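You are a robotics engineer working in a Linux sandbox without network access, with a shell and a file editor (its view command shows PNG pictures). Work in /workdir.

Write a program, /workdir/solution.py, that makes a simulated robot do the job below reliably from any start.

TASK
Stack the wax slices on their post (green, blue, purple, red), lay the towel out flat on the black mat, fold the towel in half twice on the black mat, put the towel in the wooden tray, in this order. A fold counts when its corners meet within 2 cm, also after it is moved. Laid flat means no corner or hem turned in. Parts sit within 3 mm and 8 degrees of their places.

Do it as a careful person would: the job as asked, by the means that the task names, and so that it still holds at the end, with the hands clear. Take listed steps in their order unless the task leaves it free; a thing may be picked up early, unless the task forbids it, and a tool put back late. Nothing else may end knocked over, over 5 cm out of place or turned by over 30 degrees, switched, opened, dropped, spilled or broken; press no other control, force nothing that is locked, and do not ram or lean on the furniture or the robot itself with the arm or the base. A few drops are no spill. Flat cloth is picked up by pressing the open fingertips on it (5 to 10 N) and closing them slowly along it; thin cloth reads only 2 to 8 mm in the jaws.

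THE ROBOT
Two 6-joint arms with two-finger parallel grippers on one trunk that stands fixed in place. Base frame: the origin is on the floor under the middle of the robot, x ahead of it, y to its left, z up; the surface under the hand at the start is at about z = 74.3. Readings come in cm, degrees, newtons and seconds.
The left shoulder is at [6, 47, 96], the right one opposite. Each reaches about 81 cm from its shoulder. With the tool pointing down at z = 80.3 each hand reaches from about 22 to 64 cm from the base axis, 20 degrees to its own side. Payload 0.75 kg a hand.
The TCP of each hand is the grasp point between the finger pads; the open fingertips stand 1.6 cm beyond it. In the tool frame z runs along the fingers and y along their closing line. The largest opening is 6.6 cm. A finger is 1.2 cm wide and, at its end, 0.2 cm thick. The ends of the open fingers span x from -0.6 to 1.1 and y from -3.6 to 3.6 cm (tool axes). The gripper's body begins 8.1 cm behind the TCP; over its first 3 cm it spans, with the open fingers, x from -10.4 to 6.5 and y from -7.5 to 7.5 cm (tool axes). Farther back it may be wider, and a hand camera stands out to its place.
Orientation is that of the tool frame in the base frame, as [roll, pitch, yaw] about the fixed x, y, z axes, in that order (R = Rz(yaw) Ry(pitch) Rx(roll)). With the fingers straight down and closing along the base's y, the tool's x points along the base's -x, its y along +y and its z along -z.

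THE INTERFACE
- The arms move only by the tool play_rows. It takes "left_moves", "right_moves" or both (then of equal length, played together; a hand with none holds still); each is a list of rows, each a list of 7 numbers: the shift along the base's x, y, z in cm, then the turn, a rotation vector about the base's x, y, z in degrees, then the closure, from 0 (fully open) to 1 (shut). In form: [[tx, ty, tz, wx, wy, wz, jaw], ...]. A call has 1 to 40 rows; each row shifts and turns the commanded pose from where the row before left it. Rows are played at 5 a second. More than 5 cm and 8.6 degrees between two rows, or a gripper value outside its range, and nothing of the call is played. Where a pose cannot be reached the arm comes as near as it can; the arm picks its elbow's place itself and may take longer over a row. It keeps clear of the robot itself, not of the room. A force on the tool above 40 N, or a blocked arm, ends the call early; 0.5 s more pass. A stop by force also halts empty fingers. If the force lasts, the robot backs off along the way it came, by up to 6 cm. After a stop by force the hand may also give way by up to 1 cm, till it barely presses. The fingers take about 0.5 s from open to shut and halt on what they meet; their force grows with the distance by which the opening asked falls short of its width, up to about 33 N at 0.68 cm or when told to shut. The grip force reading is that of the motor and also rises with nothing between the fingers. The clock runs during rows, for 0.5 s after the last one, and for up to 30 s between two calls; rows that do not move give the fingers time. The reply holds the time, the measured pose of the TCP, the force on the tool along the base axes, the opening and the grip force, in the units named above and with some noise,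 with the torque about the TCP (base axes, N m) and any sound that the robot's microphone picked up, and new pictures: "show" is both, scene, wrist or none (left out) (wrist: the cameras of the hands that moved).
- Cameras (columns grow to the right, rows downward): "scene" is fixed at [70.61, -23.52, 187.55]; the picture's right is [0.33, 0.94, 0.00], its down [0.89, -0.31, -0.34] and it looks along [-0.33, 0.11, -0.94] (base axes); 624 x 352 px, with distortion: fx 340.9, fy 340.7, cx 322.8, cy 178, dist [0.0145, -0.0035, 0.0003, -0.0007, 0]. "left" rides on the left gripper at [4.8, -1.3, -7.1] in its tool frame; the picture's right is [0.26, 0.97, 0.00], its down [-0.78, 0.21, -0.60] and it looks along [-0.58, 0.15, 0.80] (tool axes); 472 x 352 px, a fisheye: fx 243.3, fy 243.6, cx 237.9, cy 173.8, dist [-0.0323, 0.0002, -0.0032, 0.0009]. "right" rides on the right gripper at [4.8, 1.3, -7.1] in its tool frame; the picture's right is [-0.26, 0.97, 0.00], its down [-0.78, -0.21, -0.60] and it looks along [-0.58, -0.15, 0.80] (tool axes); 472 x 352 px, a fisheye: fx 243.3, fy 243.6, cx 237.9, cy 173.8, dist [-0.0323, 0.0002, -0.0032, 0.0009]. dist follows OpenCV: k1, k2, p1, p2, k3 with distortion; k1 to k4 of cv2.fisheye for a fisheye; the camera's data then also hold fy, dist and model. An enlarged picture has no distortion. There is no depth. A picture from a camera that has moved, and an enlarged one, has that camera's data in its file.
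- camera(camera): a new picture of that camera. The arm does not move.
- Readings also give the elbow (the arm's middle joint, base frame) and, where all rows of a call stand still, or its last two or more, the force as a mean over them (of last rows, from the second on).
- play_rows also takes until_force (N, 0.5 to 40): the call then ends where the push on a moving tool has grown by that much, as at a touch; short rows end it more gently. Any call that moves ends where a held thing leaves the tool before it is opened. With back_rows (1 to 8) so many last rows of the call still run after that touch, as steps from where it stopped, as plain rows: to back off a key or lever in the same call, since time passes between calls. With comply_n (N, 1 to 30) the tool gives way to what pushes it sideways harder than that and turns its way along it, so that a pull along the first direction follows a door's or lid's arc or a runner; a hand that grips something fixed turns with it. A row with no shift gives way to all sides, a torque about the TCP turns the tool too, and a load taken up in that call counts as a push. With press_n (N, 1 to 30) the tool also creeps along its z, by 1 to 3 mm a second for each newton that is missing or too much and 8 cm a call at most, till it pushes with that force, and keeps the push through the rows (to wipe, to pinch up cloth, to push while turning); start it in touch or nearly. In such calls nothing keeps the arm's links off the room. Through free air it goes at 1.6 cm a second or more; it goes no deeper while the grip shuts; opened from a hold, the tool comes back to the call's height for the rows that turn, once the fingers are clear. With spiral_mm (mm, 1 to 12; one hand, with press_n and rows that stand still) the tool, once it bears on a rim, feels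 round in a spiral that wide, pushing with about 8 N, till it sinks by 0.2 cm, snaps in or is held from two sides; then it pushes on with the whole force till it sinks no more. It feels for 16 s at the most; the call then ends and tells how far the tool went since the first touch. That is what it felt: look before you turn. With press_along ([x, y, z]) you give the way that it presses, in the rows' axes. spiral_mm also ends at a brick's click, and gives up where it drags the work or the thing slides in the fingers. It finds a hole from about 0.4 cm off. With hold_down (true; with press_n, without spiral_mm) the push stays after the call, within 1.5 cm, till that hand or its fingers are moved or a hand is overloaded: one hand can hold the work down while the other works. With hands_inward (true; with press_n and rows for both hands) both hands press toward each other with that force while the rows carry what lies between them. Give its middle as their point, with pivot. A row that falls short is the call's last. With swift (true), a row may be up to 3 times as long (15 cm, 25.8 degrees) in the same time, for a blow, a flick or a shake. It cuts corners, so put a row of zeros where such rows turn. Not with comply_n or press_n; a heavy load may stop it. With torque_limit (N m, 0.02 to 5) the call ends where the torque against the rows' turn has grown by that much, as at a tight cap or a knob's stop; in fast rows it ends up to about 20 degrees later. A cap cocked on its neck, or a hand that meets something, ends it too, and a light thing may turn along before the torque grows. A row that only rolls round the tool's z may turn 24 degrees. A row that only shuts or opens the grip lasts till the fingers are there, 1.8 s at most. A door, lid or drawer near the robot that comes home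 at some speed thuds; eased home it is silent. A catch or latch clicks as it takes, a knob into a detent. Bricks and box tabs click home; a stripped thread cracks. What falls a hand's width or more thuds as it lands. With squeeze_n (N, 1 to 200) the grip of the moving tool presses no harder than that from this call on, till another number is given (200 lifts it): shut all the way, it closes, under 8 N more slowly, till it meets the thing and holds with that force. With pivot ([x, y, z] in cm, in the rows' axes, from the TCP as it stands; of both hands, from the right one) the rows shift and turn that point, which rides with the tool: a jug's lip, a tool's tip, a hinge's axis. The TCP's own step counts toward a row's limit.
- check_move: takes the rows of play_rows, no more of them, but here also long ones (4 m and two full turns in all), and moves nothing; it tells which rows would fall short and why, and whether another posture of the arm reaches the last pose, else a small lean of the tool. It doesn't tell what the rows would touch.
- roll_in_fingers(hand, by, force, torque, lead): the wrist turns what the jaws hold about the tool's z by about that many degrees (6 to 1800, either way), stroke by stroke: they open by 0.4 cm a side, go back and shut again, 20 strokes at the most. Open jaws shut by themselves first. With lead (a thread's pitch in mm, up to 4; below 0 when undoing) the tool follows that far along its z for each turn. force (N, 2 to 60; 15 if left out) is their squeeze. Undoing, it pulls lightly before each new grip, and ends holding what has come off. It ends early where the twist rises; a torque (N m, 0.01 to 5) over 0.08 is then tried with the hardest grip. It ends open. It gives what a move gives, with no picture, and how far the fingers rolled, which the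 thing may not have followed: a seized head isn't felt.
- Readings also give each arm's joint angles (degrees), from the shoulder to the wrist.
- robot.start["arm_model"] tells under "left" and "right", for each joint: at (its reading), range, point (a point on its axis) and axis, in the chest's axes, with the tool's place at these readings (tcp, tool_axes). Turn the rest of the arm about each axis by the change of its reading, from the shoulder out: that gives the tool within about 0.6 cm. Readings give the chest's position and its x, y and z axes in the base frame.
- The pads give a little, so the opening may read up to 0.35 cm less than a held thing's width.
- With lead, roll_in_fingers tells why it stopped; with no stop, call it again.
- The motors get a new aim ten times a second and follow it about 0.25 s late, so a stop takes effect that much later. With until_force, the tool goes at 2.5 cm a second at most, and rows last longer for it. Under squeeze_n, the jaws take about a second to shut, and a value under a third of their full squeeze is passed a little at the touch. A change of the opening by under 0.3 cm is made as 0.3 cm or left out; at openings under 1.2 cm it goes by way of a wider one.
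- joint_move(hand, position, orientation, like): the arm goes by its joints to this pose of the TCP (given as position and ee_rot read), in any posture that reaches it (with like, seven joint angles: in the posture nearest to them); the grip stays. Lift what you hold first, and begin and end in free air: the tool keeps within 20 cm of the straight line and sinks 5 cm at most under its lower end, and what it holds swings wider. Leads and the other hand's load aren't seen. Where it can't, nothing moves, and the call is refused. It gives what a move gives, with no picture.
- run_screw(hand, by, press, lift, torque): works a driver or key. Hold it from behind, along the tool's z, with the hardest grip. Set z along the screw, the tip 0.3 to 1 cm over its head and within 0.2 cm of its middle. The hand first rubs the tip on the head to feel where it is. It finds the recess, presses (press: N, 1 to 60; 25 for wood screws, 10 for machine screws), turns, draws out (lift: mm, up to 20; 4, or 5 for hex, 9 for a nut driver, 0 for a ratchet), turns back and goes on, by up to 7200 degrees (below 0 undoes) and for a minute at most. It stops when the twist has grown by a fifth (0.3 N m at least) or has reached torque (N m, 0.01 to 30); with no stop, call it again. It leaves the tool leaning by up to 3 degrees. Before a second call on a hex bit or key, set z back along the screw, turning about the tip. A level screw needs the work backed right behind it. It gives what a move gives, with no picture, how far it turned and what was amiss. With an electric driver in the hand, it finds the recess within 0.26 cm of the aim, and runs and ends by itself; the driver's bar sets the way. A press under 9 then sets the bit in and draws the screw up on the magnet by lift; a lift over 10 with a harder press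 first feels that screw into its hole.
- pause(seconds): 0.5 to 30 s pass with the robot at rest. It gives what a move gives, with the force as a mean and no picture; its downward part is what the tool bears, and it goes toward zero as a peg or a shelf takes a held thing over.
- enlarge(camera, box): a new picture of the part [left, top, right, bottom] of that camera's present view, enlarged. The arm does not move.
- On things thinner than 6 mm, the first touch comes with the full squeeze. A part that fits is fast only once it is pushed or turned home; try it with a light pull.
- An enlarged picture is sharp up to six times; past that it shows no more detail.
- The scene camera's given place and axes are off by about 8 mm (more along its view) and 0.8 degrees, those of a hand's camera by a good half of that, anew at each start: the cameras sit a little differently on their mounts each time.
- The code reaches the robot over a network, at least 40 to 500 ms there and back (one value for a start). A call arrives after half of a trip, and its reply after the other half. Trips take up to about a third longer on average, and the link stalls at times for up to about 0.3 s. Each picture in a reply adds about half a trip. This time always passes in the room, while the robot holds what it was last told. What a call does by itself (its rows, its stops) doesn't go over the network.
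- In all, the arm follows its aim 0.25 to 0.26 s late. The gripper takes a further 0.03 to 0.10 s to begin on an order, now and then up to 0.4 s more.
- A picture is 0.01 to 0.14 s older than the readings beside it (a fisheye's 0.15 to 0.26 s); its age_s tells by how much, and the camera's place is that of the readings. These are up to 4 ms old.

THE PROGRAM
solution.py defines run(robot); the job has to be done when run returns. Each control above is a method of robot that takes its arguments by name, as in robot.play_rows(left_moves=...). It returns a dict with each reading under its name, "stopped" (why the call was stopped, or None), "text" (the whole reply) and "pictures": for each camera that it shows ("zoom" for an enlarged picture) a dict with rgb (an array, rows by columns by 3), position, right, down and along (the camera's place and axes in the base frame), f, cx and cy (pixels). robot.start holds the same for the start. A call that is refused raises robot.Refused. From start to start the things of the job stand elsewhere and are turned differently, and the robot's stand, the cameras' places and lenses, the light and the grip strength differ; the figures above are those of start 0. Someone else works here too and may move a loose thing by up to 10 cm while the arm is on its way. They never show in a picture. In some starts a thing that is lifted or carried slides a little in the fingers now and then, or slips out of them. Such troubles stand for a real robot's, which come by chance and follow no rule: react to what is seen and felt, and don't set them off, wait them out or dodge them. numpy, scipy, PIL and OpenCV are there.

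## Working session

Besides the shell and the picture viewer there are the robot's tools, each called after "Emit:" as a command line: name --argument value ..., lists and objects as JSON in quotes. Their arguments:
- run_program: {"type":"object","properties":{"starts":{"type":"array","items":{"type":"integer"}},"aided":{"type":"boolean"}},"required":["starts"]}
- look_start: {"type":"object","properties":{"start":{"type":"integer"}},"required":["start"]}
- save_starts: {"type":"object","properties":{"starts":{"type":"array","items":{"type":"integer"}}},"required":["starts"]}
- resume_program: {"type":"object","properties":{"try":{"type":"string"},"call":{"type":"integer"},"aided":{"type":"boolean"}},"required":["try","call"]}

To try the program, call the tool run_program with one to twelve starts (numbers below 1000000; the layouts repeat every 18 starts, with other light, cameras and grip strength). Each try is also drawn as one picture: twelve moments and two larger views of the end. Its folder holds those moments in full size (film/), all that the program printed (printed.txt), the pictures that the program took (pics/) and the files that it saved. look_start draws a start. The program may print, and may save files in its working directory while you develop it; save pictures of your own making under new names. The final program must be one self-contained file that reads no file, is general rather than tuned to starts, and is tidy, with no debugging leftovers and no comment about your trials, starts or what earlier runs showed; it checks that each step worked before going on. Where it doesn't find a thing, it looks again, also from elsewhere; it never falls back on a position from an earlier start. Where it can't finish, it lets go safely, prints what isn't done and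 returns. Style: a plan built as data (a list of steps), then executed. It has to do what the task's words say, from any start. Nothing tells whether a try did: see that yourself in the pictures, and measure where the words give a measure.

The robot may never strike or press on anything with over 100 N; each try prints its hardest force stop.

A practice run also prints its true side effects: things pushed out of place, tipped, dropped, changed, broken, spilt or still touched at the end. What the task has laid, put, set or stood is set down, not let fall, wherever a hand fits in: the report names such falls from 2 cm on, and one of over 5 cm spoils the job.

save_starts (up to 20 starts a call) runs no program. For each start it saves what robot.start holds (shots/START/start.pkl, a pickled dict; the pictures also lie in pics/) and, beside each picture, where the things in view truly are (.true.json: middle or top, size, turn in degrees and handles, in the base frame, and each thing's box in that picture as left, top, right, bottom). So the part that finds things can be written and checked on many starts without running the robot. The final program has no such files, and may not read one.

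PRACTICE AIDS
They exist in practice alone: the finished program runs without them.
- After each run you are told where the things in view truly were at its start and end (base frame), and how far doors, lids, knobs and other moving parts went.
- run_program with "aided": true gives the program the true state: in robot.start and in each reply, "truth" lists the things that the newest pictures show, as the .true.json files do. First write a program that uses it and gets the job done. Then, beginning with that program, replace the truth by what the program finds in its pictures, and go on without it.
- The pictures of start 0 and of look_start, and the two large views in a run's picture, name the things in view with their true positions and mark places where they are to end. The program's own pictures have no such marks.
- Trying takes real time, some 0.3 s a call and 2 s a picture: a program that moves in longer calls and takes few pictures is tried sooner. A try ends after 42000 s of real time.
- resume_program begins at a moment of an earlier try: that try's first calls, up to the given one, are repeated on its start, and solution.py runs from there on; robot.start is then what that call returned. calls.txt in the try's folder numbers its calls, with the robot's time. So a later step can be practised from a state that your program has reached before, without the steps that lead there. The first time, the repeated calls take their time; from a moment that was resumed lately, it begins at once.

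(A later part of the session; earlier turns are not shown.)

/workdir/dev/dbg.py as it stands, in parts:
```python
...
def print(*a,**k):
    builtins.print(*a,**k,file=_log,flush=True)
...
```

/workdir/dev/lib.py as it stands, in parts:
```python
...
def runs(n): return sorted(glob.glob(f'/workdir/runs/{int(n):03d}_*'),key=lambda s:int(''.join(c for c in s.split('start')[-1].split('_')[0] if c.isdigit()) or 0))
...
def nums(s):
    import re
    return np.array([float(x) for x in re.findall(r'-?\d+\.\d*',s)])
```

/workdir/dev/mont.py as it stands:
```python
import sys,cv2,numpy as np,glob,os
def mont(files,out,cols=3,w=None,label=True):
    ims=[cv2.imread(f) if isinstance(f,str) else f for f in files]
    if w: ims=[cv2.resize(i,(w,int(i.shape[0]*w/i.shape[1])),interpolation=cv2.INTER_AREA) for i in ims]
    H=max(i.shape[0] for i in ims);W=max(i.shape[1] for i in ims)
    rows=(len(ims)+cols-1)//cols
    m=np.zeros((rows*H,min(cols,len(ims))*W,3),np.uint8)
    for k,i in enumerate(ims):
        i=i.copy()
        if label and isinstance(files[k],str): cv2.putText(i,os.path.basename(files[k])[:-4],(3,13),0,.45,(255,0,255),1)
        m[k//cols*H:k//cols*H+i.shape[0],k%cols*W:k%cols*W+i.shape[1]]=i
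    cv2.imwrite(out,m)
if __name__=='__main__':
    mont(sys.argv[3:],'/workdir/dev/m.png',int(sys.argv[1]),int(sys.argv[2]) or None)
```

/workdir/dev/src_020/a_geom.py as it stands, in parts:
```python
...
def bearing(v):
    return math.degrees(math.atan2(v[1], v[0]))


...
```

```bash
cd /workdir; sed -n 1,330p src/f_towel.py
```

```text
# ---------------------------------------------------------------- handling cloth

# how far inside the border the inner finger lands, opening, tilt toward the cloth, push (N),
# and how far the hand slides inward for each centimetre that a finger closes
Style = namedtuple("Style", "bite opening tilt press slide")
ONE_LAYER = (Style(2.9, 4.0, 5, 8, 0.9), Style(3.6, 5.2, 10, 10, 0.9), Style(4.8, 6.4, 5, 8, 0.5))
TWO_LAYERS = (Style(2.8, 4.0, 12, 8, 1.0), Style(3.0, 4.6, 12, 10, 1.0))
FOUR_LAYERS = (Style(4.0, 6.2, 30, 4, 1.0), Style(4.6, 6.6, 24, 7, 1.0))


def holds_cloth(arm):
    return arm.command.opening == 0 and 0.06 < arm.reading.opening


def look_at_mat(rig):
    """The outline of the towel on and round the mat, or None."""
    low, high = rig.mat.middle - 29, rig.mat.middle + 29
    view = rig.look(at=[at_height(corner, MAT_TOP) for corner in Rectangle(rig.mat.middle, (48, 52), 0).corners])
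    return towel_in(view, low, high, CLOTH_TOP)


class Pinch:
    """A pinch of the cloth at a spot of its border; pose is None where the arm cannot make it."""

    def __init__(self, rig, arm, spot, inward, facing, styles=ONE_LAYER, at_corner=True):
        self.rig, self.arm, self.spot, self.inward, self.facing = rig, arm, spot, inward, facing
        self.styles, self.at_corner = styles, at_corner
        self.plan(styles[0])

    def plan(self, style):
        """Chooses the pose, best one that closes straight inward and faces as wished."""
        self.style, self.cost, self.pose = style, math.inf, None
        half = style.opening / 2 * heading(style.tilt)
        for skew, way in itertools.product(sorted(range(-60, 61, 10), key=abs)[:13 if self.at_corner else 3], (-90, 90)):
            along = heading(bearing(self.inward) + skew)
            cost = (skew / 45) ** 2 + (wrap(bearing(along) + way - self.facing) / 150) ** 2
            if cost >= self.cost:
                continue
            place = at_height(self.spot + style.bite * unit(self.inward + 0.6 * along) - half[0] * along,
                              MAT_TOP + TOUCH + max(half[1], 0.25))
            poses = (Pose(place, tool_axes(bearing(along) + way, lean), style.opening).tipped(along, style.tilt)
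                     for lean in sorted(range(-20, 43, 2), key=abs))
            pose = self.arm.easiest(poses, 2.5)
            room = min(self.rig.clearance(pose.backed(distance)) for distance in (0, 4, 8))
            cost += 2 * (1 + pose.axes[2, 2]) + max(2 - room, 0) * self.at_corner
            cost += max(0.3 - pose.clearance(self.rig.tub_rim), 0)
            if cost < self.cost and self.arm.strain(pose) == 0 and room > 0.5:
                self.cost, self.pose, self.along = cost, pose, along

    def correct(self, view):
        """Moves the pinch to where the hand's camera sees the spot; tells whether it is still there."""
        towel = towel_in(view, self.spot - 8, self.spot + 8, CLOTH_TOP, 0.08, 2.7)
        spot = towel and (towel.corner_like if self.at_corner else towel.edge_like)(self.spot, self.inward, 2.5)
        print("CORRECT", self.arm.name, self.spot, spot)
        if spot is not None:
            self.spot, self.pose = spot, self.pose.but(shift=at_height(spot - self.spot, 0))
        return spot is not None or bool(towel and towel.edge_like(self.spot, self.inward, 2.0) is not None)


def touch_down(rig, poses):
    """Sets the open fingertips down lightly."""
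    rig.follow({arm: [pose.but(shift=1.8 * UP)] * 2 for arm, pose in poses.items()}, step=2.5)
    for arm in poses:
        arm.take_up_lag()
    rig.follow({arm: [pose.but(shift=-0.5 * UP)] for arm, pose in poses.items()}, step=1.2)


def closing(pose, slide):
    """Poses that shut the jaws; the lower finger keeps its height and the hand slides as given."""
    way = pose.opening / 2 * at_height(slide, -abs(pose.axes[2, 1]))
    return [pose, pose] + [pose.but(opening=0, shift=part * way) for part in (0.3, 0.6, 0.85, 1, 1)]


def shut_and_lift(rig, slides, press):
    """Shuts the fingers on the cloth and lifts it a little."""
    rig.follow({arm: closing(arm.aim, slide) for arm, slide in slides.items()},
               press_n=press, press_along=[0, 0, -1], squeeze_n=30)
    rig.follow({arm: [arm.aim.but(shift=4.5 * UP)] for arm in slides}, step=1.5, squeeze_n=200)
    for arm in slides:
        arm.take_up_lag()


def pick(rig, *pinches):
    """Makes the pinches, in their next style where one misses; tells whether all hold."""
    for attempt, style in enumerate(pinches[0].styles):
        for pinch in pinches:
            pinch.plan(style)
        if not (all(pinch.pose for pinch in pinches) and hover(rig, {pinch.arm: pinch.pose for pinch in pinches})
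                and all(pinch.correct(rig.look(pinch.arm)) for pinch in pinches)):
            return False
        touch_down(rig, {pinch.arm: pinch.pose for pinch in pinches})
        if any(pinch.arm.pose.place[2] > pinch.pose.place[2] + 1.3 for pinch in pinches):
            rig.follow({pinch.arm: [pinch.pose.backed(8)] for pinch in pinches})
            return False
        for pinch in pinches:
            pinch.hold = pinch.arm.pose.place[:2] + style.opening / 2 * heading(style.tilt)[0] * pinch.along
        slide = style.slide * heading(style.tilt)[0]
        shut_and_lift(rig, {pinch.arm: slide * pinch.along for pinch in pinches}, style.press)
        for pinch in pinches:
            print("HOLD", attempt, pinch.arm.name, pinch.hold - pinch.spot, pinch.along, pinch.arm.reading.opening)
        pinches = [pinch for pinch in pinches if not holds_cloth(pinch.arm)]
        if not pinches:
            return True
    return False


def release_pose(rig, arm, place, facing, inward, best_tilt=28):
    """The pose at a place in which held cloth best leans outward, so that its border falls that way."""
    def drawback(angles):
        swing, lean, tilt = angles
        return (swing / 25) ** 2 + (lean / 25) ** 2 + ((best_tilt - tilt) / 20) ** 2

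    choices = itertools.product((-24, -12, 0, 12, 24), range(-40, 41, 8), range(best_tilt, -36, -7))
    poses = (Pose(place, tool_axes(facing + swing, lean), 0).tipped(inward, tilt)
             for swing, lean, tilt in sorted(choices, key=drawback))
    return rig.easiest(arm, poses, rig.tub_rim)


def lower(rig, poses):
    """Lowers held cloth onto the poses."""
    for height in (0.9, 0):
        for arm in poses:
            arm.take_up_lag()
        rig.follow({arm: [pose.but(shift=height * UP)] * 2 for arm, pose in poses.items()}, step=1.3)


def lifted(pose):
    return [pose, pose.but(shift=4 * UP), pose.but(shift=9 * UP)]


def set_down(rig, poses, widest=FULL_OPENING):
    """Sets held cloth down and lets go; the lower finger keeps its height as it opens."""
    lower(rig, poses)
    paths = {arm: [pose.but(opening=opening, shift=(0.5 + opening / 2 * abs(pose.axes[2, 1])) * UP)
                   for opening in np.linspace(1.8, widest, 4)] for arm, pose in poses.items()}
    rig.follow({arm: [*path, path[-1]] for arm, path in paths.items()})
    rig.follow({arm: lifted(arm.aim) for arm in poses}, step=1.5)


def smooth_down(rig, arm, pose, outward):
    """Sets held cloth down; the inner finger stays while the outer one strokes its border flat."""
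    lower(rig, {arm: pose})
    stroke = np.sign(pose.axes[:2, 1] @ outward) * pose.axes[:, 1]
    rig.go(arm, *[pose.but(opening=opening, shift=min(opening + 0.6, 5.6) / 2 * stroke + 0.3 * UP)
                  for opening in (0, *np.linspace(1.3, 5.6, 8), 5.6)])
    rig.go(arm, *lifted(arm.aim), step=1.5)


def let_go(rig):
    """Lowers what the hands hold to the table and opens them."""
    for arm in rig.arms:
        if holds_cloth(arm):
            rig.go(arm, arm.reaching(at_height(arm.pose.place, CLOTH_TOP + 3), 0, arm.pose.facing, most=45), step=3)
    rig.follow({arm: [arm.aim.but(opening=FULL_OPENING)] * 2 for arm in rig.arms})
    park(rig)


# ---------------------------------------------------------------- laying the towel flat

TENSION = 1.8       # how much farther apart than just taut the soft arms are sent


def near_edge(rig):
    return rig.mat.middle[0] - MAT_SIZE[0] / 2


def middle_line(rig):
    """The y, as nearly between the arms as can be, on which the towel's length fits on the mat."""
    return np.clip(-10, rig.mat.middle[1] - 2.2, rig.mat.middle[1] + 2.2)


def look_for_heap(rig):
    """The outline of the towel anywhere on the table: from above, else from the hands."""
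    park(rig)
    views = (rig.look(arm) for arm in (None, *rig.arms))
    heap = next(filter(None, (towel_in(view, (10, -70), (100, 90), HEAP_TOP, 0.4)
                              for view in itertools.chain(views, side_views(rig)))), None)
    if heap is None:
        raise Failure("the towel is not to be seen")
    return heap


def pick_from_heap(rig, attempt):
    """Pinches the towel's top layer with one hand, near its border."""
    heap = look_for_heap(rig)
    arm = rig.left if heap.box.middle[1] > 0 else rig.right
    rig.go(arm, *[arm.viewing(at_height(heap.box.middle, HEAP_TOP), 36)] * 4, step=4.5)
    heap = towel_in(rig.look(arm), heap.box.middle - 28, heap.box.middle + 28, HEAP_TOP, 0.2)
    if heap is None:
        return
    inner = Rectangle(heap.box.middle, np.maximum(heap.box.size - 6.5 - 1.5 * (attempt % 4), 0.5), heap.box.yaw)
    wish = min(inner.corners, key=lambda corner: length(corner - arm.shoulder[:2]))
    spots = sorted((wish + step for step in itertools.product(range(-16, 17), repeat=2)),
                   key=lambda spot: length(spot - wish) + 10 * max(1.5 - heap.depth(spot), 0))
    height = TRAY_FLOOR + 1.4 if rig.tray.outside(wish) < 0 else CLOTH_TOP
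    pose = rig.easiest(arm, (arm.reaching(at_height(spot, height), 3.8, bearing(inner.middle - wish), most=30)
                             for spot in spots[:150]))
    if hover(rig, {arm: pose}):
        touch_down(rig, {arm: pose})
        shut_and_lift(rig, {arm: np.zeros(2)}, 7)


def trail(rig, arm):
    """Lets the towel hang from one hand and draws it over the mat; returns the way it was drawn, or None."""
    here, near = arm.pose.place, near_edge(rig)
    start = np.array([near + 7, min(-arm.side * 17 + 0.3 * rig.mat.middle[1], rig.post[1] - 13), MAT_TOP + 45])
    end = np.array([near + 21, arm.side * 17 + 0.6 * rig.mat.middle[1], MAT_TOP + 15])
    way = [arm.reaching(at_height(here, max(here[2], 98)), 0, lean=20), arm.reaching(at_height(here, 126), 0, lean=50),
           arm.reaching([min(here[0], near + 26), rig.mat.middle[1] / 2, 125], 0, lean=50),
           *[arm.reaching(start, 0, lean=40)] * 3, arm.reaching(end, 0, lean=20)]
    return None if rig.go(arm, *way, step=3.8) else unit((end - start)[:2])


def pick_tail(rig, holder, arm):
    """Pinches the end of the towel that trails behind the holding hand; tells whether both hands hold."""
    park(rig, [arm])
    drawn = trail(rig, holder)
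    towel = drawn is not None and look_at_mat(rig)
    if not towel or not towel.corners:
        return False
    pinches = {corner: Pinch(rig, arm, corner.place, corner.inward, -arm.side * 20) for corner in towel.corners}
    tail = min(pinches, key=lambda corner: pinches[corner].cost + corner.place @ drawn - 5 * corner.neatness)
    return pick(rig, pinches[tail]) and holds_cloth(holder)


def pair_merit(a, b):
    """How likely two tips are the ends of one of the towel's edges, best of a long one."""
    span, way = length(b.place - a.place), unit(b.place - a.place)
    merit = 1.2 * math.exp(-((span - TOWEL_LENGTH + 1) / 6) ** 2) + span / 100
    for corner, toward in ((a, way), (b, -way)):
        off = min(abs(wrap(bearing(edge) - bearing(toward))) for edge in corner.edges)
        merit += corner.neatness * (0.6 + math.exp(-(off / 22) ** 2)) + (150 - corner.angle) / 300
    return merit


def choose_pair(rig, towel, with_worst):
    """Pinches for both hands at the two most promising tips of the towel, or None; one may have to be its worst."""
    best, choice = -math.inf, None
    worst = min(towel.corners, key=lambda corner: corner.neatness, default=None)
    for a, b in itertools.permutations(towel.corners, 2):
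        across = a.place - b.place
        if (length(across) > 20 and abs(wrap(bearing(across) - 90)) < 100 and pair_merit(a, b) > best
                and (worst in (a, b) or not with_worst)):
            pinches = [Pinch(rig, arm, corner.place, corner.inward, bearing(across) - 90 - arm.side * 80)
                       for arm, corner in zip(rig.arms, (a, b))]
            merit = pair_merit(a, b) - 0.12 * sum(pinch.cost for pinch in pinches)
            if merit > best:
                best, choice = merit, pinches
    return choice


def abreast(rig, waypoints):
    """Paths of both hands through (x, height over the mat, distance between the hands, turn toward each other)."""
    return {arm: [arm.reaching([x, middle_line(rig) + arm.side * span / 2, MAT_TOP + height], 0, -arm.side * facing,
                               lean=min(height, 20)) for x, height, span, facing in waypoints] for arm in rig.arms}


def hand_span(rig):
    return length(rig.left.pose.place - rig.right.pose.place)


def stretch(rig):
    """Holds the towel up between both hands and draws it taut; tells whether they hold it well apart."""
    near, span = near_edge(rig), max(hand_span(rig) - 1, 20)
    x = np.clip((rig.left.pose.place[0] + rig.right.pose.place[0]) / 2, near + 6, near + 18)
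    paths = abreast(rig, [(x, 30, span - 4, 80), *[(near + 5, 35, span - slack, 80) for slack in (4, 3, 2, 1, 0)]])
    if rig.follow({arm: [arm.aim.but(shift=5 * UP), *path] for arm, path in paths.items()}):
        return False
    for _ in range(2):
        rig.follow(abreast(rig, [(near + 5, 35, 43, 80)]), step=0.5, until_force=6)
        print("PULL", span, hand_span(rig))
        if not TOWEL_WIDTH - 1 < hand_span(rig) < TOWEL_LENGTH - 4.5:
            break
    print("TAUT", hand_span(rig))
    return all(map(holds_cloth, rig.arms)) and hand_span(rig) > TOWEL_WIDTH + 0.5


def lay(rig):
    """Drags the towel that hangs between the hands over the table's edge onto the mat."""
    near, span = near_edge(rig), min(hand_span(rig) + TENSION, 37)
    end = near + TOWEL_WIDTH + np.interp(near, (31, 37), (1.2, 0.3))
    if not rig.follow(abreast(rig, [(near - 6, 31, span, 80), (near - 6, 28, span, 80), (near + 7, 19, span, 75),
                                    (end - 7, 7, span, 55), (end - 1.5, 3, span, 45)]), step=3):
        set_down(rig, {arm: release_pose(rig, arm, pose.place, pose.facing, heading(-arm.side * 135))
                       for arm, (pose,) in abreast(rig, [(end, 1.1, span, 45)]).items()})


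def lies_flat(rig):
    """Whether the whole towel is seen, with four square corners, all on the mat."""
    park(rig)
    towel = rig.towel = look_at_mat(rig)
    if towel:
        print("FLAT?", towel.box.size, round(towel.box.yaw), round(towel.area), [(*c.place.round(1).tolist(), c.square) for c in towel.corners])
    return bool(towel and sum(corner.square for corner in towel.corners) == 4 and abs(towel.box.yaw) > 75
                and towel.area > 0.95 * TOWEL_LENGTH * TOWEL_WIDTH and rig.mat.outside(towel.points).max() < 0)


def lay_flat(rig):
    """Takes the towel up by ever better tips and lays it down again till it lies flat."""
    better, pairs_left, heap_picks = rig.left, 0, itertools.count()
    for moves in range(24):
        holding = [arm for arm in rig.arms if holds_cloth(arm)]
        if len(holding) == 2:
            if stretch(rig):
                lay(rig)
            elif all(map(holds_cloth, rig.arms)):
                other = rig.other(better)
                rig.go(other, *[other.aim.but(opening=FULL_OPENING)] * 3)
        elif holding:
            better, pairs_left = rig.other(holding[0]), 6
            if not pick_tail(rig, holding[0], better):
                let_go(rig)
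        elif lies_flat(rig) and moves:
            return True
        else:
            spread = rig.towel and rig.towel.area > 400 and rig.mat.outside(rig.towel.box.middle) < 0
            snagged = spread and pairs_left == 3 and rig.towel.area > 0.85 * TOWEL_LENGTH * TOWEL_WIDTH
            pair = spread and pairs_left and choose_pair(rig, rig.towel, with_worst=snagged)
            pairs_left = pairs_left - 1 if pair and pick(rig, *pair) else 0
            if not pair:
                pick_from_heap(rig, next(heap_picks))
    return False


# ---------------------------------------------------------------- folding

# Where the hands let go, from where the corners would meet at once: the cloth draws back a little,
# and the inner layer of the second fold comes out longer than the outer one.
```

```bash
cd /workdir; sed -n 330,503p src/f_towel.py; cat src/g_plan.py
```

```text
# and the inner layer of the second fold comes out longer than the outer one.
FIRST_FOLD_LEADS = np.array([[-0.6, 0.85], [-0.35, 0.85]])
SECOND_FOLD_LEAD = np.array([-0.2, 0.25])

# Part of the way, added height and part of the hands' turn: the hands come down early and turn late,
# so that the upper layer stays drawn and cannot buckle ahead of them.
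FIRST_FOLD_ARC = ((0.2, 4, 0.1), (0.45, 7.5, 0.3), (0.68, 3, 0.55), (0.8, 1, 0.85), (0.9, 0.5, 1), (0.9, 0.5, 1))


def own_corners(towel):
    """The tips at the corners of a rectangular outline along y: far right, far left, near left, near right."""
    box = Rectangle(towel.box.middle, towel.box.size, 90 + wrap(towel.box.yaw - 90, 180))
    return [min(towel.corners, key=lambda tip: length(tip.place - corner)) for corner in box.corners]


def mirrored(offset, inward, onto):
    """What becomes of an offset from a corner when the corner is turned over onto another."""
    return length(offset) * heading(bearing(onto) + bearing(inward) - bearing(offset))


def first_fold(rig):
    """Lays the far corners on the near ones."""
    far_right, far_left, near_left, near_right = own_corners(rig.towel)
    targets = {Pinch(rig, arm, a.place, a.inward, -arm.side * 45): b
               for arm, a, b in ((rig.left, far_left, near_left), (rig.right, far_right, near_right))}
    if not all(pinch.pose for pinch in targets) or not pick(rig, *targets):
        return False

    def goals(places):
        poses = {}
        for place, lead, (pinch, target) in zip(places, FIRST_FOLD_LEADS, targets.items()):
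            place = place + lead + 0.9 * mirrored(pinch.hold - pinch.spot, pinch.inward, target.inward)
            inward = mirrored(pinch.along, pinch.inward, target.inward)
            facing = bearing(inward) + bearing(pinch.along) - pinch.pose.facing
            poses[pinch.arm] = release_pose(rig, pinch.arm, at_height(place, MAT_TOP + 1.6), facing, inward)
        return poses

    places = [target.place + [0.6, 0] for target in targets.values()]
    legs = {arm: Leg(arm, arm.aim, goal) for arm, goal in goals(places).items()}
    rig.follow({arm: [leg.at(turned).but(place=leg.at(part).place + height * UP) for part, height, turned in FIRST_FOLD_ARC]
                for arm, leg in legs.items()}, step=2)
    for i, (pinch, target) in enumerate(targets.items()):
        below = towel_in(rig.look(pinch.arm), target.place - 8, target.place + 8, CLOTH_TOP, 0.08, 2.2)
        seen = below and below.corner_like(target.place, target.inward, 2.0)
        print("TARGET", target.place, seen)
        if seen is not None:
            places[i] = seen
    set_down(rig, goals(places))
    rig.covered = {arm: [place] for arm, place in zip(rig.arms, places)}
    return True


def end_of_strip(outline, corner, inward):
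    """The middle of the end of the folded strip that has the given near corner."""
    guess = corner + TOWEL_WIDTH / 4 * heading(wrap(bearing(inward) + 90, 180))
    middle = outline.edge_like(guess, inward, 3.0)
    return guess if middle is None else middle


def second_fold(rig):
    """Takes both layers of the strip's right end by their middle and lays them on its left end."""
    arm, left, right = rig.right, rig.bunches[rig.left], rig.bunches[rig.right]
    way = unit(left.middle - right.middle)
    pinch = Pinch(rig, arm, end_of_strip(right.outline, right.middle, way), way, 0, TWO_LAYERS, at_corner=False)
    if not pick(rig, pinch):
        return False
    if not 0.365 < arm.reading.opening < 0.56:
        set_down(rig, {arm: release_pose(rig, arm, at_height(pinch.hold, MAT_TOP + 1.3), pinch.pose.facing, way)})
        return False
    depth = (pinch.hold - right.middle) @ way
    goal = end_of_strip(left.outline, left.middle, -way)
    upright = Pose(pinch.pose.place, tool_axes(pinch.pose.facing, 8), 0)
    drag = next(d for d in range(40) if not arm.strain(upright.but(place=at_height(goal - (2 + d) * way, MAT_TOP + 2.3))))
    print("DRAG", drag)
    if drag:
        rig.go(arm, arm.aim.but(place=at_height(pinch.spot - (drag - 4.5) * way, MAT_TOP + 5.5)), step=2)
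        before, left = left, look_at_corners(rig, {rig.left: (left.tip - drag * way, left.inward)}, 2)[rig.left]
        left.add_covered(before.places + left.tip - before.tip)
        way = unit(left.middle - right.middle + drag * way)
        goal = end_of_strip(left.outline, left.middle, -way)
    rig.go(arm, *[upright.but(place=at_height(goal - back * way, MAT_TOP + height))
                  for back, height in ((27, 9.5), (18, 12), (11, 9), (7, 5.5), (7, 5.5))], step=2)
    below = towel_in(rig.look(arm), goal - 10, goal + 10, CLOTH_TOP, 0.08, 2.2)
    seen = below and below.edge_like(goal, -way, 2.5)
    print("TARGET", goal, seen)
    print("SLANT", left.middle, right.middle, way, np.array([depth]))
    goal = (goal if seen is None else seen) + SECOND_FOLD_LEAD + 0.8 * ((left.middle - goal) @ way - depth) * way
    smooth_down(rig, arm, release_pose(rig, arm, at_height(goal, MAT_TOP + 2.3), pinch.pose.facing, -way, 14), way)
    rig.covered = {rig.left: left.places}
    return True


def corners_meet(rig, spots):
    """Whether the towel's four corners meet in equal bunches at the spots."""
    layers = 4 // len(spots)
    rig.bunches = look_at_corners(rig, spots, layers)
    for arm, bunch in rig.bunches.items():
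        bunch.add_covered(rig.covered.get(arm, ()))
        print("GAP", arm.name, round(bunch.gap, 2), np.round(rig.covered.get(arm, ()), 2).tolist())
    return all(bunch.meets(layers) for bunch in rig.bunches.values())


def near_corner(towel, side):
    """The near corner of an outline's rectangle on the left (1) or right (-1), and the way inward from it."""
    inward = heading(wrap(towel.box.yaw, 90) - 45 * side)
    return min(towel.box.corners, key=lambda corner: corner @ inward), inward


def is_folded(rig, size, sides):
    """Whether the towel lies on the mat as a rectangle of a size whose corners meet on the given sides."""
    park(rig)
    towel = rig.towel = look_at_mat(rig)
    if towel:
        print("FOLDED?", size, towel.box.size, round(towel.box.yaw), round(towel.area), len(towel.corners))
    return bool(towel and len(towel.corners) >= 4 and np.abs(towel.box.size - size).max() < 3.5
                and towel.area > 0.8 * np.prod(towel.box.size) and rig.mat.outside(towel.points).max() < 0.5
                and corners_meet(rig, {arm: near_corner(towel, arm.side) for arm in rig.arms if arm.side in sides}))


is_folded_once = partial(is_folded, size=(TOWEL_LENGTH, TOWEL_WIDTH / 2), sides=(1, -1))
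is_folded_twice = partial(is_folded, size=(TOWEL_LENGTH / 2, TOWEL_WIDTH / 2), sides=(1,))


# ---------------------------------------------------------------- into the tray

def look_for_tray(rig, closely=False):
    """Finds the tray from above, with the hand's camera if that fails or is asked for; returns the last view."""
    arm, area = rig.right, Rectangle(rig.mat.middle + [-3, -38], (44, 32), 0)
    park(rig)
    view = rig.look()
    tray = find_tray(view, area)
    if closely or tray is None:
        area = area if tray is None else Rectangle(tray.middle, (5, 5), 0)
        rig.go(arm, *[arm.viewing(at_height(area.middle, TRAY_RIM), 36)] * 4)
        view = rig.look(arm)
        tray = find_tray(view, area) or tray
    if tray is None:
        raise Failure("the wooden tray is not to be seen")
    print("TRAY", tray.middle, tray.size, tray.yaw)
    rig.tray, rig.obstacles["tray"] = tray, tray.border(TRAY_RIM)
    return view


def put_in_tray(rig):
    """Drags the folded towel by its closed end over the rim, so that its layers keep their places."""
    look_for_tray(rig, closely=True)
    arm, tray = rig.right, rig.tray
    far_right, far_left, near_left, near_right = (corner.place for corner in own_corners(rig.towel))
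    closed, loose = (far_right + near_right) / 2, (far_left + near_left) / 2
    pinch = Pinch(rig, arm, closed, unit(loose - closed), 0, FOUR_LAYERS, at_corner=False)
    if not pick(rig, pinch):
        return False
    way = heading(tray.yaw - 90)
    start = arm.pose.place[:2]
    end = tray.point([np.clip(tray.local(start)[0], -2, 2), 0]) + (tray.size[1] / 2 - 4) * way
    lead = length(end - start)
    guides = np.array([start, start - 0.15 * lead * pinch.along, end - 0.6 * lead * way, end])
    track = np.array([[(1 - t) ** 3, 3 * t * (1 - t) ** 2, 3 * t * t * (1 - t), t ** 3] for t in np.linspace(0, 1, 12)]) @ guides
    poses = [Pose(at_height(place, TRAY_RIM + 2.6), tool_axes(bearing(ahead) + 90), 0)
             for place, ahead in zip(track, np.gradient(track, axis=0))]
    rig.go(arm, *poses, step=1.8)
    last = poses[-1].tipped(-way, pinch.style.tilt)
    rig.go(arm, last)
    set_down(rig, {arm: last.but(place=at_height(end, TRAY_FLOOR + 1.6))}, 4.6)
    return True


def is_in_tray(rig):
    view, tray = look_for_tray(rig, closely=True), rig.tray
    towel = rig.towel = towel_in(view, tray.middle - 22, tray.middle + 22, TRAY_FLOOR + 1)
    if towel:
        print("INTRAY?", towel.box.size, round(towel.area), tray.outside(towel.points).max(), tray.local(towel.box.middle))
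    return bool(towel and towel.area > 150 and tray.outside(towel.points).max() < 3
                and corners_meet(rig, {rig.right: near_corner(towel, 1)}))


# ---------------------------------------------------------------- the plan

def survey(rig):
    """Finds the things that the hands have to keep clear of."""
    look_for_tray(rig)
    look_for_post(rig)
    heap = look_for_heap(rig).box
    rig.tub_rim = Rectangle(heap.middle, heap.size + 2.2, heap.yaw).border(TUB_RIM)
    return True


# `do` and `check` tell whether they worked, `release` frees the hands if not. A step that `builds_on`
# the one before is tried again twice at most, while the check of that one holds; else the plan goes back.
Step = namedtuple("Step", "name do check release tries builds_on", defaults=[False])

PLAN = [
    Step("find the black mat", calibrate, lambda rig: rig.mat is not None, let_go, 2),
    Step("find the tray, the post and the towel", survey, lambda rig: rig.post is not None, let_go, 2),
    *[Step(f"stack the {wax.colour} slice", partial(stack, wax=wax), partial(is_stacked, wax=wax), put_slice_aside, 6)
      for wax in SLICES],
    Step("lay the towel out flat", lay_flat, lies_flat, let_go, 18),
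    Step("fold the towel once", first_fold, is_folded_once, let_go, 30, True),
    Step("fold the towel again", second_fold, is_folded_twice, let_go, 24, True),
    Step("put the towel in the tray", put_in_tray, is_in_tray, let_go, 12, True),
]


def attempt(rig, *actions):
    """Whether all the actions work, one after the other."""
    try:
        return all(action(rig) for action in actions)
    except (Failure, rig.robot.Refused) as trouble:
        print(trouble)
        return False


def execute(rig, plan):
    """Works through a plan; returns the steps that are left undone."""
    index, misses, tries = 0, 0, [step.tries for step in plan]
    while index < len(plan) and tries[index]:
        step = plan[index]
        tries[index] -= 1
        if attempt(rig, step.do, step.check):
            index, misses = index + 1, 0
            continue
        attempt(rig, step.release)
        misses += 1
        while plan[index].builds_on and (misses > 2 or not attempt(rig, plan[index - 1].check)):
            index -= 1
    return plan[index:]


def run(robot):
    rig = Rig(robot)
    undone = execute(rig, PLAN)
    attempt(rig, park)
    print("Not done: " + ", ".join(step.name for step in undone) if undone else "All steps are done.")
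```

```bash
cd /workdir; cat src/d_tips.py src/c_calib.py; cat dev/e12.py dev/e16.py dev/build.sh
```

```text
# ---------------------------------------------------------------- measuring how well corners meet

GAP_ALLOWED = 2.0
PEEPS = ((11, 0), (6.5, -2.5), (6.5, 2.5), (2.5, 4), (2.5, -4), (-1, 0))    # steps of the camera, in the tool frame


def wedge_scores(top, inward):
    """For each cell, how clearly two edges start there that have lit cloth between them."""
    shade = np.log(np.maximum(top.rgb @ np.float32([0.5, 0.5, -0.8]), 0) + 12)
    slope = np.stack([ndimage.gaussian_filter(shade, 1.0, order) for order in ((1, 0), (0, 1))], -1)
    steep = np.linalg.norm(slope, axis=-1) + 1e-6
    crest = np.minimum(steep / ndimage.maximum_filter(steep, 3) / 0.9, 1) ** 2
    on_cloth = ndimage.maximum_filter(yellowness(top.rgb), 5) > 0.36
    weight = steep ** 2 / (steep ** 2 + 0.025 ** 2) * crest * on_cloth * ndimage.minimum_filter(top.seen, 9)
    reach = round(0.5 / top.cell)

    def edge(angle, side):
        along, inside = (heading(bearing(inward) + side * (angle - back)) for back in (0, 90))
        ray = np.zeros((2 * reach + 1,) * 2, np.float32)
        np.add.at(ray, tuple(np.round(reach + np.outer(along, np.linspace(2, reach, 40))).astype(int)), 1 / 40)
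        fitting = np.float32(weight * np.maximum(slope @ inside / steep, 0) ** 12)
        return cv2.filter2D(fitting, -1, ray - 0.5 * ray[::-1, ::-1])

    left, right = ({angle: edge(angle, side) for angle in range(-10, 111, 8)} for side in (1, -1))
    return np.max([np.minimum(left[a], right[b]) for a in left for b in right if 40 < a + b < 135], 0)


def rays_to_wedges(view, spot, inward):
    """The camera's place, and directions and scores of all that looks like a layer's corner near a spot."""
    top = TopView(view, spot - 4.5, spot + 4.5, CLOTH_TOP + 0.6, 0.04)
    scores = wedge_scores(top, inward)
    peaks = (scores >= min(0.35, scores.max())) & (scores == ndimage.maximum_filter(scores, 9))
    best = np.argsort(-scores[peaks])[:16]
    return view.position, view.rays(top.pixels[peaks][best]), scores[peaks][best]


def crossings(sightings, expected):
    """The places at which rays from several pictures meet; more than expected must be very clear."""
    places = []
    for (p, first, _), (q, second, _) in itertools.combinations(sightings, 2):
        for a, b in itertools.product(first, second):
            s, t = np.linalg.lstsq(np.column_stack([a, -b]), q - p, rcond=None)[0]
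            places.append((p + s * a + q + t * b) / 2)
    places = np.reshape([place for place in places if MAT_TOP - 1.8 < place[2] < MAT_TOP + 5.7], (-1, 3))
    votes = [scores * np.exp(-(np.linalg.norm(np.cross((places - p)[:, None], rays), axis=-1) / 0.17) ** 2)
             for p, rays, scores in sightings]
    found = []
    while (support := sum(vote.max(1) for vote in votes)).max(initial=0) > (1.3 if len(found) < expected else 3.5):
        best = support.argmax()
        found.append(places[best, :2])
        for vote in votes:
            vote[:, vote[best].argmax()] *= vote[best].max() < 0.1
    return found


class Bunch:
    """Corners of the towel that lie on one another: their places, and the outline and its tip there."""

    def __init__(self, view, spot, inward):
        self.outline = towel_in(view, spot - 13, spot + 13, CLOTH_TOP + 0.3, 0.1)
        if self.outline is None:
            raise Failure("the corners of the towel are not to be seen")
        self.inward, self.tip = inward, min(self.outline.points, key=lambda point: point @ inward)
        self.places = [self.tip]

    @property
    def middle(self):
        return (np.min(self.places, 0) + np.max(self.places, 0)) / 2

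    @property
    def gap(self):
        return max(length(a - b) for a in self.places for b in self.places)

    def meets(self, layers):
        """Whether the corners meet, with a margin that grows with the number of those not seen."""
        unseen = max(layers - len(self.places), 0)
        return unseen <= layers / 2 and self.gap + 0.08 * 2 ** unseen < GAP_ALLOWED

    def add_covered(self, earlier):
        """Adds those of the corners seen earlier that now lie hidden under the others."""
        self.places += [place for place in earlier if (place - self.tip) @ self.inward > 0
                        and min(length(place - seen) for seen in self.places) > 0.6]


def look_at_corners(rig, spots, layers):
    """For each arm and its (spot, inward), the bunch of corners there, from close pictures taken at several places."""
    def go_over(shift):
        rig.follow({arm: [pose.but(shift=pose.axes[:, :2] @ shift)] * 3 for arm, pose in poses.items()}, step=4.5)

    def over(arm, spot, inward):
        return arm.viewing(at_height(spot + inward, CLOTH_TOP), 22, bearing(inward) - arm.outward(spot))

    poses = {arm: over(arm, *spots[arm]) for arm in spots}
    go_over((3, 0))
    bunches = {arm: Bunch(rig.look(arm), *spots[arm]) for arm in spots}
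    poses = {arm: over(arm, bunch.tip, bunch.inward) for arm, bunch in bunches.items()}
    sightings = {arm: [] for arm in spots}
    for peep in PEEPS:
        go_over(peep)
        for arm, bunch in bunches.items():
            spot = bunch.tip + bunch.inward
            view = rig.look(arm, at=box_round(at_height(spot, CLOTH_TOP), 3, 1.5))
            sightings[arm].append(rays_to_wedges(view, spot, bunch.inward))
    for arm, bunch in bunches.items():
        bunch.places = crossings(sightings[arm], layers) or bunch.places
        print("BUNCH", arm.name, bunch.tip, bunch.inward, np.round(bunch.places, 2).tolist())
    park(rig, list(spots))
    return bunches


# ---------------------------------------------------------------- the mat and the calibration on it

MAT_TOP = 74.3
TABLE_TOP = 74.0
MAT_SIZE = (44.0, 45.0)
TOUCH = 0.3         # how much higher than the surface the fingertips read when they stand on it
FINGER_APEXES = np.array([[0.5, -3.35, 0.0], [0.5, 3.35, 0.0]])     # from FINGERTIPS, jaws open


class Failure(Exception):
    """A step cannot be finished."""


def brightness(rgb):
    return rgb.astype(np.float32).mean(-1)


def find_mat(view):
    """The dark rectangle of the mat's size that has bright table along all its edges, or None."""
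    cell, band = 0.5, 1.5
    top = TopView(view, (0, -70), (110, 70), MAT_TOP, cell)
    shade = np.log(brightness(top.rgb) + 10)
    grid = np.stack(np.meshgrid(*[np.arange(-70, 71) * cell] * 2, indexing="ij"), -1)
    best, mat = 0.25, None
    for yaw in range(-42, 45, 3):
        shape = Rectangle((0, 0), MAT_SIZE, yaw)
        away, local = shape.outside(grid), shape.local(grid) / MAT_SIZE
        contrasts = []
        for normal in ([1, 0], [-1, 0], [0, 1], [0, -1]):
            edge = (local @ normal >= np.abs(local).max(-1)) & (np.abs(away) < band)
            outer, inner = edge & (away > 0), edge & (away <= 0)
            kernel = np.float32(outer / outer.sum() - inner / inner.sum())
            contrasts.append(np.minimum(cv2.filter2D(shade, -1, kernel), 0.8))
        score = (np.mean(contrasts, 0) + np.sort(contrasts, 0)[1]) / 2
        if score.max() > best:
            best, mat = score.max(), Rectangle(top.xy.reshape(-1, 2)[score.argmax()], MAT_SIZE, yaw)
    return mat


def align_with_mat(view, mat, reaches, doubt):
    """The change of a camera's pose that lays the mat's edges onto its picture, or None."""
    grey = brightness(view.rgb)
    spots = np.linspace(0.03, 0.97, 60)[:, None]
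    ends = list(zip(mat.corners, np.roll(mat.corners, -1, 0)))
    points = np.array([at_height(p, MAT_TOP) for a, b in ends for p in a + spots * (b - a)])
    along = np.repeat([at_height(unit(b - a), 0) for a, b in ends], len(spots), 0)
    inside = [[at_height(mat.point((x, y)), MAT_TOP) for x in range(-15, 16, 2)] for y in range(-15, 16, 2)]
    black = max(np.percentile(sample(grey, view.project(inside)), 75), 5)
    change = np.zeros(6)
    for reach in reaches:
        now = view.moved(change)
        pixels = now.project(points)
        normal = (now.project(points + 0.1 * along) - pixels)[:, ::-1] * [-1, 1]
        normal /= np.maximum(np.linalg.norm(normal, axis=1, keepdims=True), 1e-9)
        steps = np.arange(-reach, reach + 0.1, 0.25)

        def shade(offset):
            return sample(grey, pixels[:, None] + (steps + offset)[:, None] * normal[:, None]) / black

        is_edge = (np.abs(shade(-2.5) - 1) < 0.35) & (np.abs(shade(-6) - 1) < 0.35) & (shade(2.5) > 1.45)
        rise = (shade(0.75) - shade(-0.75)) * is_edge
        good = rise.max(1) > 0.15
        found = (pixels + steps[rise.argmax(1), None] * normal)[good]

        def misfit(x):
            return np.r_[((view.moved(x).project(points[good]) - found) * normal[good]).sum(1),
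                         0.4 * x / np.repeat(doubt, 3)]

        change = least_squares(misfit, change, loss="cauchy", f_scale=max(reach / 10, 0.4)).x
    fitting = np.flatnonzero(good)[np.abs(misfit(change)[:-6]) < 0.7]
    return change if np.sort(np.bincount(fitting // len(spots), minlength=4))[1] >= 12 else None


def camera_error_from_fingers(view, pose):
    """How far a hand's camera sits off its given place, from the open fingertips seen against the mat."""
    apexes = pose.place + FINGER_APEXES @ pose.axes.T
    grey = cv2.GaussianBlur(brightness(view.rgb), (0, 0), 0.8)
    window = np.stack(np.meshgrid(np.arange(-40, 40, 0.25), np.arange(-45, 55, 0.25)), -1)
    found = []
    for pixel in view.project(apexes):
        patch = sample(grey, pixel + window)
        blobs, _ = ndimage.label(patch < 0.72 * np.median(patch[:160]))
        from_below = np.bincount(blobs[-20:].ravel(), minlength=2)[1:]
        finger = (pixel + window)[blobs == from_below.argmax() + 1]
        if from_below.max() == 0:
            return None
        found.append(finger[finger[:, 1] <= finger[:, 1].min() + 0.5].mean(0) - [0, 1])
    fit = least_squares(lambda x: (view.project(apexes - pose.axes @ x) - found).ravel(), np.zeros(3))
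    return fit.x if np.abs(fit.fun).max() < 1.5 and length(fit.x) < 2.2 else None


def fit_joint_errors(mat, sightings):
    """Sets the arms' joint errors from (arm, reading, pose seen) triples; returns the mat as they see it."""
    arms = list(dict.fromkeys(arm for arm, _, _ in sightings))

    def misfit(x):
        shift, spin, errors = at_height(x, 0), x[2] * UP, x[3:].reshape(-1, 6)
        rows = [x[:3] / [1.5, 1.5, 0.7], (errors / [1.0, 0.7, 1.0, 3.0, 2.0, 2.5]).ravel()]
        for arm, reading, seen in sightings:
            lever = seen.place - at_height(mat.middle, 0)
            error = seen.change_from(reading) + np.r_[shift + np.cross(np.radians(spin), lever), spin]
            rows.append((arm.jacobian(reading) @ errors[arms.index(arm)] - error) / np.repeat([0.3, 0.6], 3))
        return np.concatenate(rows)

    x = least_squares(misfit, np.zeros(3 + 6 * len(arms)), loss="soft_l1", f_scale=2.0).x
    for arm, errors in zip(arms, x[3:].reshape(-1, 6)):
        arm.joint_errors = errors
    return Rectangle(mat.middle + x[:2], MAT_SIZE, mat.yaw + x[2])


def rest_pose(arm):
    """Beside the table's near edge, out of the scene camera's way."""
    return arm.reaching(arm.shoulder + ([23, 14, 4] if arm.side > 0 else [21, 5, 2]), FULL_OPENING)


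def park(rig, arms=None):
    """Takes the hands up and out of the scene camera's way; their jaws stay as they are."""
    rig.follow({arm: [arm.aim.but(place=at_height(arm.aim.place, max(arm.aim.place[2], 89))),
                      rest_pose(arm).but(opening=arm.aim.opening)]
                for arm in arms or rig.arms if length(arm.aim.place - rest_pose(arm).place) > 2}, step=4.5)


def hover(rig, poses, height=8.0):
    """Brings the hands to rest over their poses, coming from above; tells whether they got there."""
    stopped = rig.follow({arm: [pose.backed(height).but(shift=lift * UP) for lift in (5, 0, 0)]
                          for arm, pose in poses.items()}, step=4.5)
    for arm in poses:
        arm.take_up_lag()
    return not stopped


def calibrate(rig):
    """Finds the mat, and on it the errors of the cameras and the joints."""
    rig.follow({arm: [rest_pose(arm)] for arm in rig.arms})
    scene = rig.look()
    mat = find_mat(scene)
    if mat is None:
        raise Failure("the black mat is not to be seen")
    sightings = []
    for arm in rig.arms:
        out = heading(arm.outward(mat.middle))
        shots = []
        for back, height, lean, swing in ((12, 25, 0, 0), (9, 20, 20, 15), (17, 15, 0, -10), (19, 24, 0, 10)):
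            place = at_height(mat.middle - back * out, MAT_TOP + height)
            paths = {other: [rest_pose(other)] for other in rig.arms}
            paths[arm] = [arm.reaching(place, FULL_OPENING, bearing(out) + swing, lean)]
            rig.follow({a: [p[0].but(shift=2 * UP), p[0], p[0], p[0]] for a, p in paths.items()})
            shots.append((rig.look(arm), arm.reading))
        errors = [e for e in (camera_error_from_fingers(*shot) for shot in shots) if e is not None]
        if errors:
            arm.camera_error = np.median(errors, 0)
        for view, reading in shots:
            view = arm.camera_at(view, reading)
            change = align_with_mat(view, mat, (40, 25, 12, 5, 3), (1.5, 6.0))
            if change is not None:
                view = view.moved(change)
                seen = arm.reading_at(view)
                sightings.append((arm, reading, seen.but(shift=-seen.axes @ arm.camera_error)))
    rig.mat = fit_joint_errors(mat, sightings)
    change = align_with_mat(scene, rig.mat, (12, 5, 3), (0.7, 0.5))
    if change is not None:
        rig.scene_error = change
    return len({arm for arm, _, _ in sightings}) == 2
# the whole plan, with the true offsets logged after each step, and inspection pictures
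def corners(): return np.array(TRUTH['towel']['own_corners'])
ABCD=[0,1,2,3]
def inspect(rig,spots):
    for swing,lean,d in ((-28,20,30),(28,20,30)):
        rig.follow({a:[a.viewing(at_height(p,75.3),d,swing,lean)]*3 for a,p in spots.items()},step=4.5)
        for a,p in spots.items(): rig.look(a,at=box_round(at_height(p,74.3),6,2.7))
def told(step):
    def do(rig):
        print('STEP',step.name); ok=step.do(rig); print('DID',step.name,ok); return ok
    def check(rig):
        ok=step.check(rig); print('CHECK',step.name,ok)
        if 'slice' in step.name and 'rings' in TRUTH:
            p=np.array(TRUTH['stepped ring post']['centre'])-[0,0,4.72]; print('RINGS',[np.array(o['centre'])-p for o in TRUTH['rings']],p)
        if 'towel' not in TRUTH: return ok
        c=corners()
        if 'flat' in step.name and ok:
            o=np.argsort(c[:,0]); A,D=sorted(o[:2],key=lambda j:-c[j,1]); B,C=sorted(o[2:],key=lambda j:-c[j,1]); ABCD[:]=A,B,C,D; print('ABCD',*ABCD); print('LAID',c[ABCD].tolist(),TRUTH['towel'].get('lies_open'))
        if step.name.startswith(('fold','put')):
            A,B,C,D=c[ABCD]
            print('OFFSETS',step.name.replace(' ','_'),'B-A',B-A,'C-D',C-D,'D-A',D-A,'max %.1f'%max(length((p-q)[:2]) for p in c for q in c))
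            if ok and INSPECT: inspect(rig,{rig.left:A,rig.right:D} if 'once' in step.name else {(rig.left if A[1]>0 else rig.right):A}); park(rig)
        return ok
    return step._replace(do=do,check=check)
INSPECT=True
PLAN=[told(s) for s in PLAN]
_run=run
def run(robot): _run(Spy(robot))
# the whole job once, with a cap on real time; use after e12.py
INSPECT=False
_attempt=attempt
def attempt(rig,*a):
    return time.time()-_t0<13000 and _attempt(rig,*a)
#!/bin/bash
cd /workdir; cat src/*.py dev/dbg.py dev/keys.py "$@" > solution.py; python3 -m py_compile solution.py; date
```

```bash
cd /workdir; cat dev/t_s.py; cat dev/e15.py dev/clothonly.py; sed -n 1,60p dev/dbg.py; grep -n -A12 "STEP fold the towel once" runs/020_start58/printed.txt | head -40; ls runs/020_start58
```

```text
from lib import *
import re
f=lambda v:'%4.1f %4.1f'%tuple(v[:2])
for r in runs(sys.argv[1]):
    s=r.split('start')[-1]; gaps=[]; out=''; fresh=False
    for l in open(r+'/log.txt'):
        if l.startswith('GAP'): gaps.append(l.split()[2])
        elif l.startswith('LAID'): out+='\n'+s+' '
        elif l.startswith('DID'):
            fresh='True' in l
            if not fresh: out+=' FAIL-'+l.split()[-2]
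        elif l.startswith('CHECK'): ok='ok' if 'True' in l else 'NO'; g=' '.join(gaps); gaps=[]
        elif l.startswith('OFFSETS') and fresh:
            n=nums(l); fresh=False
            if 'once' in l: out+=f'{f(n)}, {f(n[3:])} [{length(n[:2]):.1f} {length(n[3:5]):.1f}|{g}] {ok}'
            else: out+=f' || {f(n)}, {f(n[3:6]+n[6:9])}, {f(n[6:])} [{n[9]}|{g}] {ok}'
        elif re.match('[a-z]|Not',l): out+=' <'+l.strip()[:40]+'>'
    print(out.strip('\n'))
# cloth cycles only, with tracked releases; use after e12.py
import sys
INSPECT=False
RIG=[]
def track(what):
    rig=RIG[0]; names=[sys._getframe(i).f_code.co_name for i in range(2,6)]
    if {'first_fold','second_fold'}&set(names):
        rig.robot.camera(camera='scene'); print('TRACK',what,corners()[ABCD].tolist(),[a.pose.place.round(2).tolist() for a in rig.arms])
    if what=='down' and 'first_fold' in names: [rig.look(a) for a in rig.arms]; rig.look(at=box_round(at_height(rig.mat.middle-[10,0],75),22))
_lower=lower
def lower(rig,poses):
    RIG[:]=[rig,True]; _lower(rig,poses); track('down')
_lifted=lifted
def lifted(pose):
    if RIG[1]: RIG[1]=False; track('open')
    return _lifted(pose)
def anew(rig): rig.layings=0; return True
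PLAN=PLAN[:2]+([Step('anew',anew,lambda rig:True,let_go,1)]+PLAN[-4:])*4
_attempt=attempt
def attempt(rig,*a):
    return time.time()-_t0<6000 and _attempt(rig,*a)
PLAN=PLAN[:2]+[s._replace(tries=2) for s in PLAN[-4:]]; INSPECT=False


import time, builtins, pickle
np.set_printoptions(precision=2, suppress=True, linewidth=200)
_log=open('log.txt','w'); _t0=time.time(); _rec=open('rec.pkl','wb'); _n=[0]; TRUTH={}
def print(*a,**k):
    builtins.print(*a,**k,file=_log,flush=True)
class Spy:
    def __init__(s,robot): s._r=robot; s.start=robot.start; s.Refused=robot.Refused; s.calls=0; s.note(robot.start)
    def note(s,r):
        rings=[o for o in r.get('truth') or [] if 'slice' in o['name']]
        if rings: TRUTH['rings']=rings
        for o in r.get('truth') or []: TRUTH[o['name']]=o
    def __getattr__(s,name):
        def call(**k):
            r=getattr(s._r,name)(**k); s.calls+=1; s.note(r); return r
        return call
_play=Rig.play
def play(self,commands,**o):
    before={a.name:(a.command.__dict__,a.reading.__dict__) for a in commands}
    s=_play(self,commands,**o); r=self.reply
    extra=[l for l in r['text'].split('\n') if not l.startswith(('left_','right_','chest','time_s','left joints','right joints','stops so far'))]
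    for a,p in commands.items():
        print(f"  #{self.robot.calls} t={r['time_s']} rt={time.time()-_t0:.0f} {a.name[0]} n={len(p)} at {a.pose.place} f={a.pose.facing:.0f} l={math.degrees(math.acos(min(1,-a.pose.axes[2,2]))):.0f} err {a.reading.change_from(p[-1])} F {a.force} op {a.reading.opening} gf {r[a.name+'_gripper_force']}",o or '',extra or '')
        pickle.dump(dict(kind='move',arm=a.name,before=before[a.name],cmds=[q.__dict__ for q in p],read=a.reading.__dict__,opts=o,stopped=s['stopped'],force=a.force,q=r[a.name+'_joint angles']),_rec)
    save_state(self)
    return s
_st=open('state.pkl','wb')
def save_state(rig):
    if not _st.tell():
        s=dict(rig.robot.start); s['pictures']={k:dict(p,rgb=np.zeros(np.shape(p['rgb']),np.uint8)) for k,p in s['pictures'].items()}; pickle.dump(s,_st)
    m=getattr(rig,'mat',None)
    pickle.dump(dict(call=rig.robot.calls,scene_error=rig.scene_error,mat=m and (m.middle,m.yaw),extra=getattr(rig,'extra',None),
        arms={a.name:dict(joint_errors=a.joint_errors,camera_error=a.camera_error,command=a.command.__dict__) for a in rig.arms}),_st); _st.flush()
Rig.play=play
_look=Rig.look
def look(self,arm=None,at=None):
    v=_look(self,arm,at); _n[0]+=1
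    d=dict(v.__dict__); d['rgb']=cv2.imencode('.png',v.rgb[...,::-1])[1]
    t=TRUTH.get('towel',{})
    print(f"  #{self.robot.calls} view {_n[0]}",arm.name if arm else 'scene',t.get('own_corners',''),t.get('lies_open',''),t.get('top_z',''))
    import inspect
    pickle.dump(dict(kind='view',n=_n[0],arm=arm and arm.name,view=d,pose=arm and arm.pose.__dict__,truth=copy.deepcopy(TRUTH),by=[f.function for f in inspect.stack(0)[1:4]]),_rec); _rec.flush()
    return v
Rig.look=look
calls.txt
film
film.png
log.txt
pics
printed.txt
rec.pkl
solution.py
state.pkl
```

```bash
cd /workdir/dev; cat > t_al.py <<'E'
from lib import *
import re
rows=[]
for b in sys.argv[1:]:
  for r in runs(b):
    s=r.split('/')[-1]; infold=False; H={}; laid=None; last={}
    for l in open(r+'/log.txt'):
        if l.startswith('LAID'): laid=np.reshape(nums(l)[:12],(4,3))
        if l.startswith('STEP'): infold='once' in l; H={} if infold else H; mv={'l':[],'r':[]} if infold else None; fresh=False
        elif infold and l.startswith('HOLD'):
            n=nums(l); H[l.split()[2]]=n; mv={'l':[],'r':[]}
        elif infold and re.match(r'  #\d+ t=',l) and not fresh:
            m=re.search(r' ([lr]) n=(\d+) at \[(.*?)\] f=(\S+) l=(\S+) err \[(.*?)\]',l)
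            mv[m[1]].append((int(m[2]),np.array(m[3].split(),float),float(m[4]),float(m[5]),np.array(m[6].split(),float)))
        elif l.startswith('DID'): fresh='True' in l
        elif infold and l.startswith('OFFSETS') and fresh and 'once' in l:
            n=nums(l); fresh=False; infold=False
            L,R=H['left'],H['right']; a,c=mv['l'][0],mv['r'][0]
            rows.append((min(n[0],n[3]),f"{s:13s} Bx {laid[1,0]:.0f} Cx {laid[2,0]:.0f} y {laid[1,1]:.0f} | B-A {n[0]:5.1f} {n[1]:5.1f} C-D {n[3]:5.1f} {n[4]:5.1f} | along {bearing(L[3:5]):5.0f} {bearing(R[3:5]):4.0f} try {L[0]:.0f}{R[0]:.0f} op {L[5]:.2f} {R[5]:.2f} | f {a[2]:5.0f} {c[2]:5.0f} lean {a[3]:3.0f} {c[3]:3.0f} err {a[4][:3].round(1)} {c[4][:3].round(1)} z {a[1][2]:.1f} {c[1][2]:.1f}"))
for _,t in sorted(rows): print(t)
E
python3 t_al.py 020
```

```text
Traceback (most recent call last):
  File "/workdir/dev/t_al.py", line 19, in <module>
    rows.append((min(n[0],n[3]),f"{s:13s} Bx {laid[1,0]:.0f} Cx {laid[2,0]:.0f} y {laid[1,1]:.0f} | B-A {n[0]:5.1f} {n[1]:5.1f} C-D {n[3]:5.1f} {n[4]:5.1f} | along {bearing(L[3:5]):5.0f} {bearing(R[3:5]):4.0f} try {L[0]:.0f}{R[0]:.0f} op {L[5]:.2f} {R[5]:.2f} | f {a[2]:5.0f} {c[2]:5.0f} lean {a[3]:3.0f} {c[3]:3.0f} err {a[4][:3].round(1)} {c[4][:3].round(1)} z {a[1][2]:.1f} {c[1][2]:.1f}"))
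                                                                                                                                                                                                                                               ~^^^
IndexError: index 5 is out of bounds for axis 0 with size 5
```

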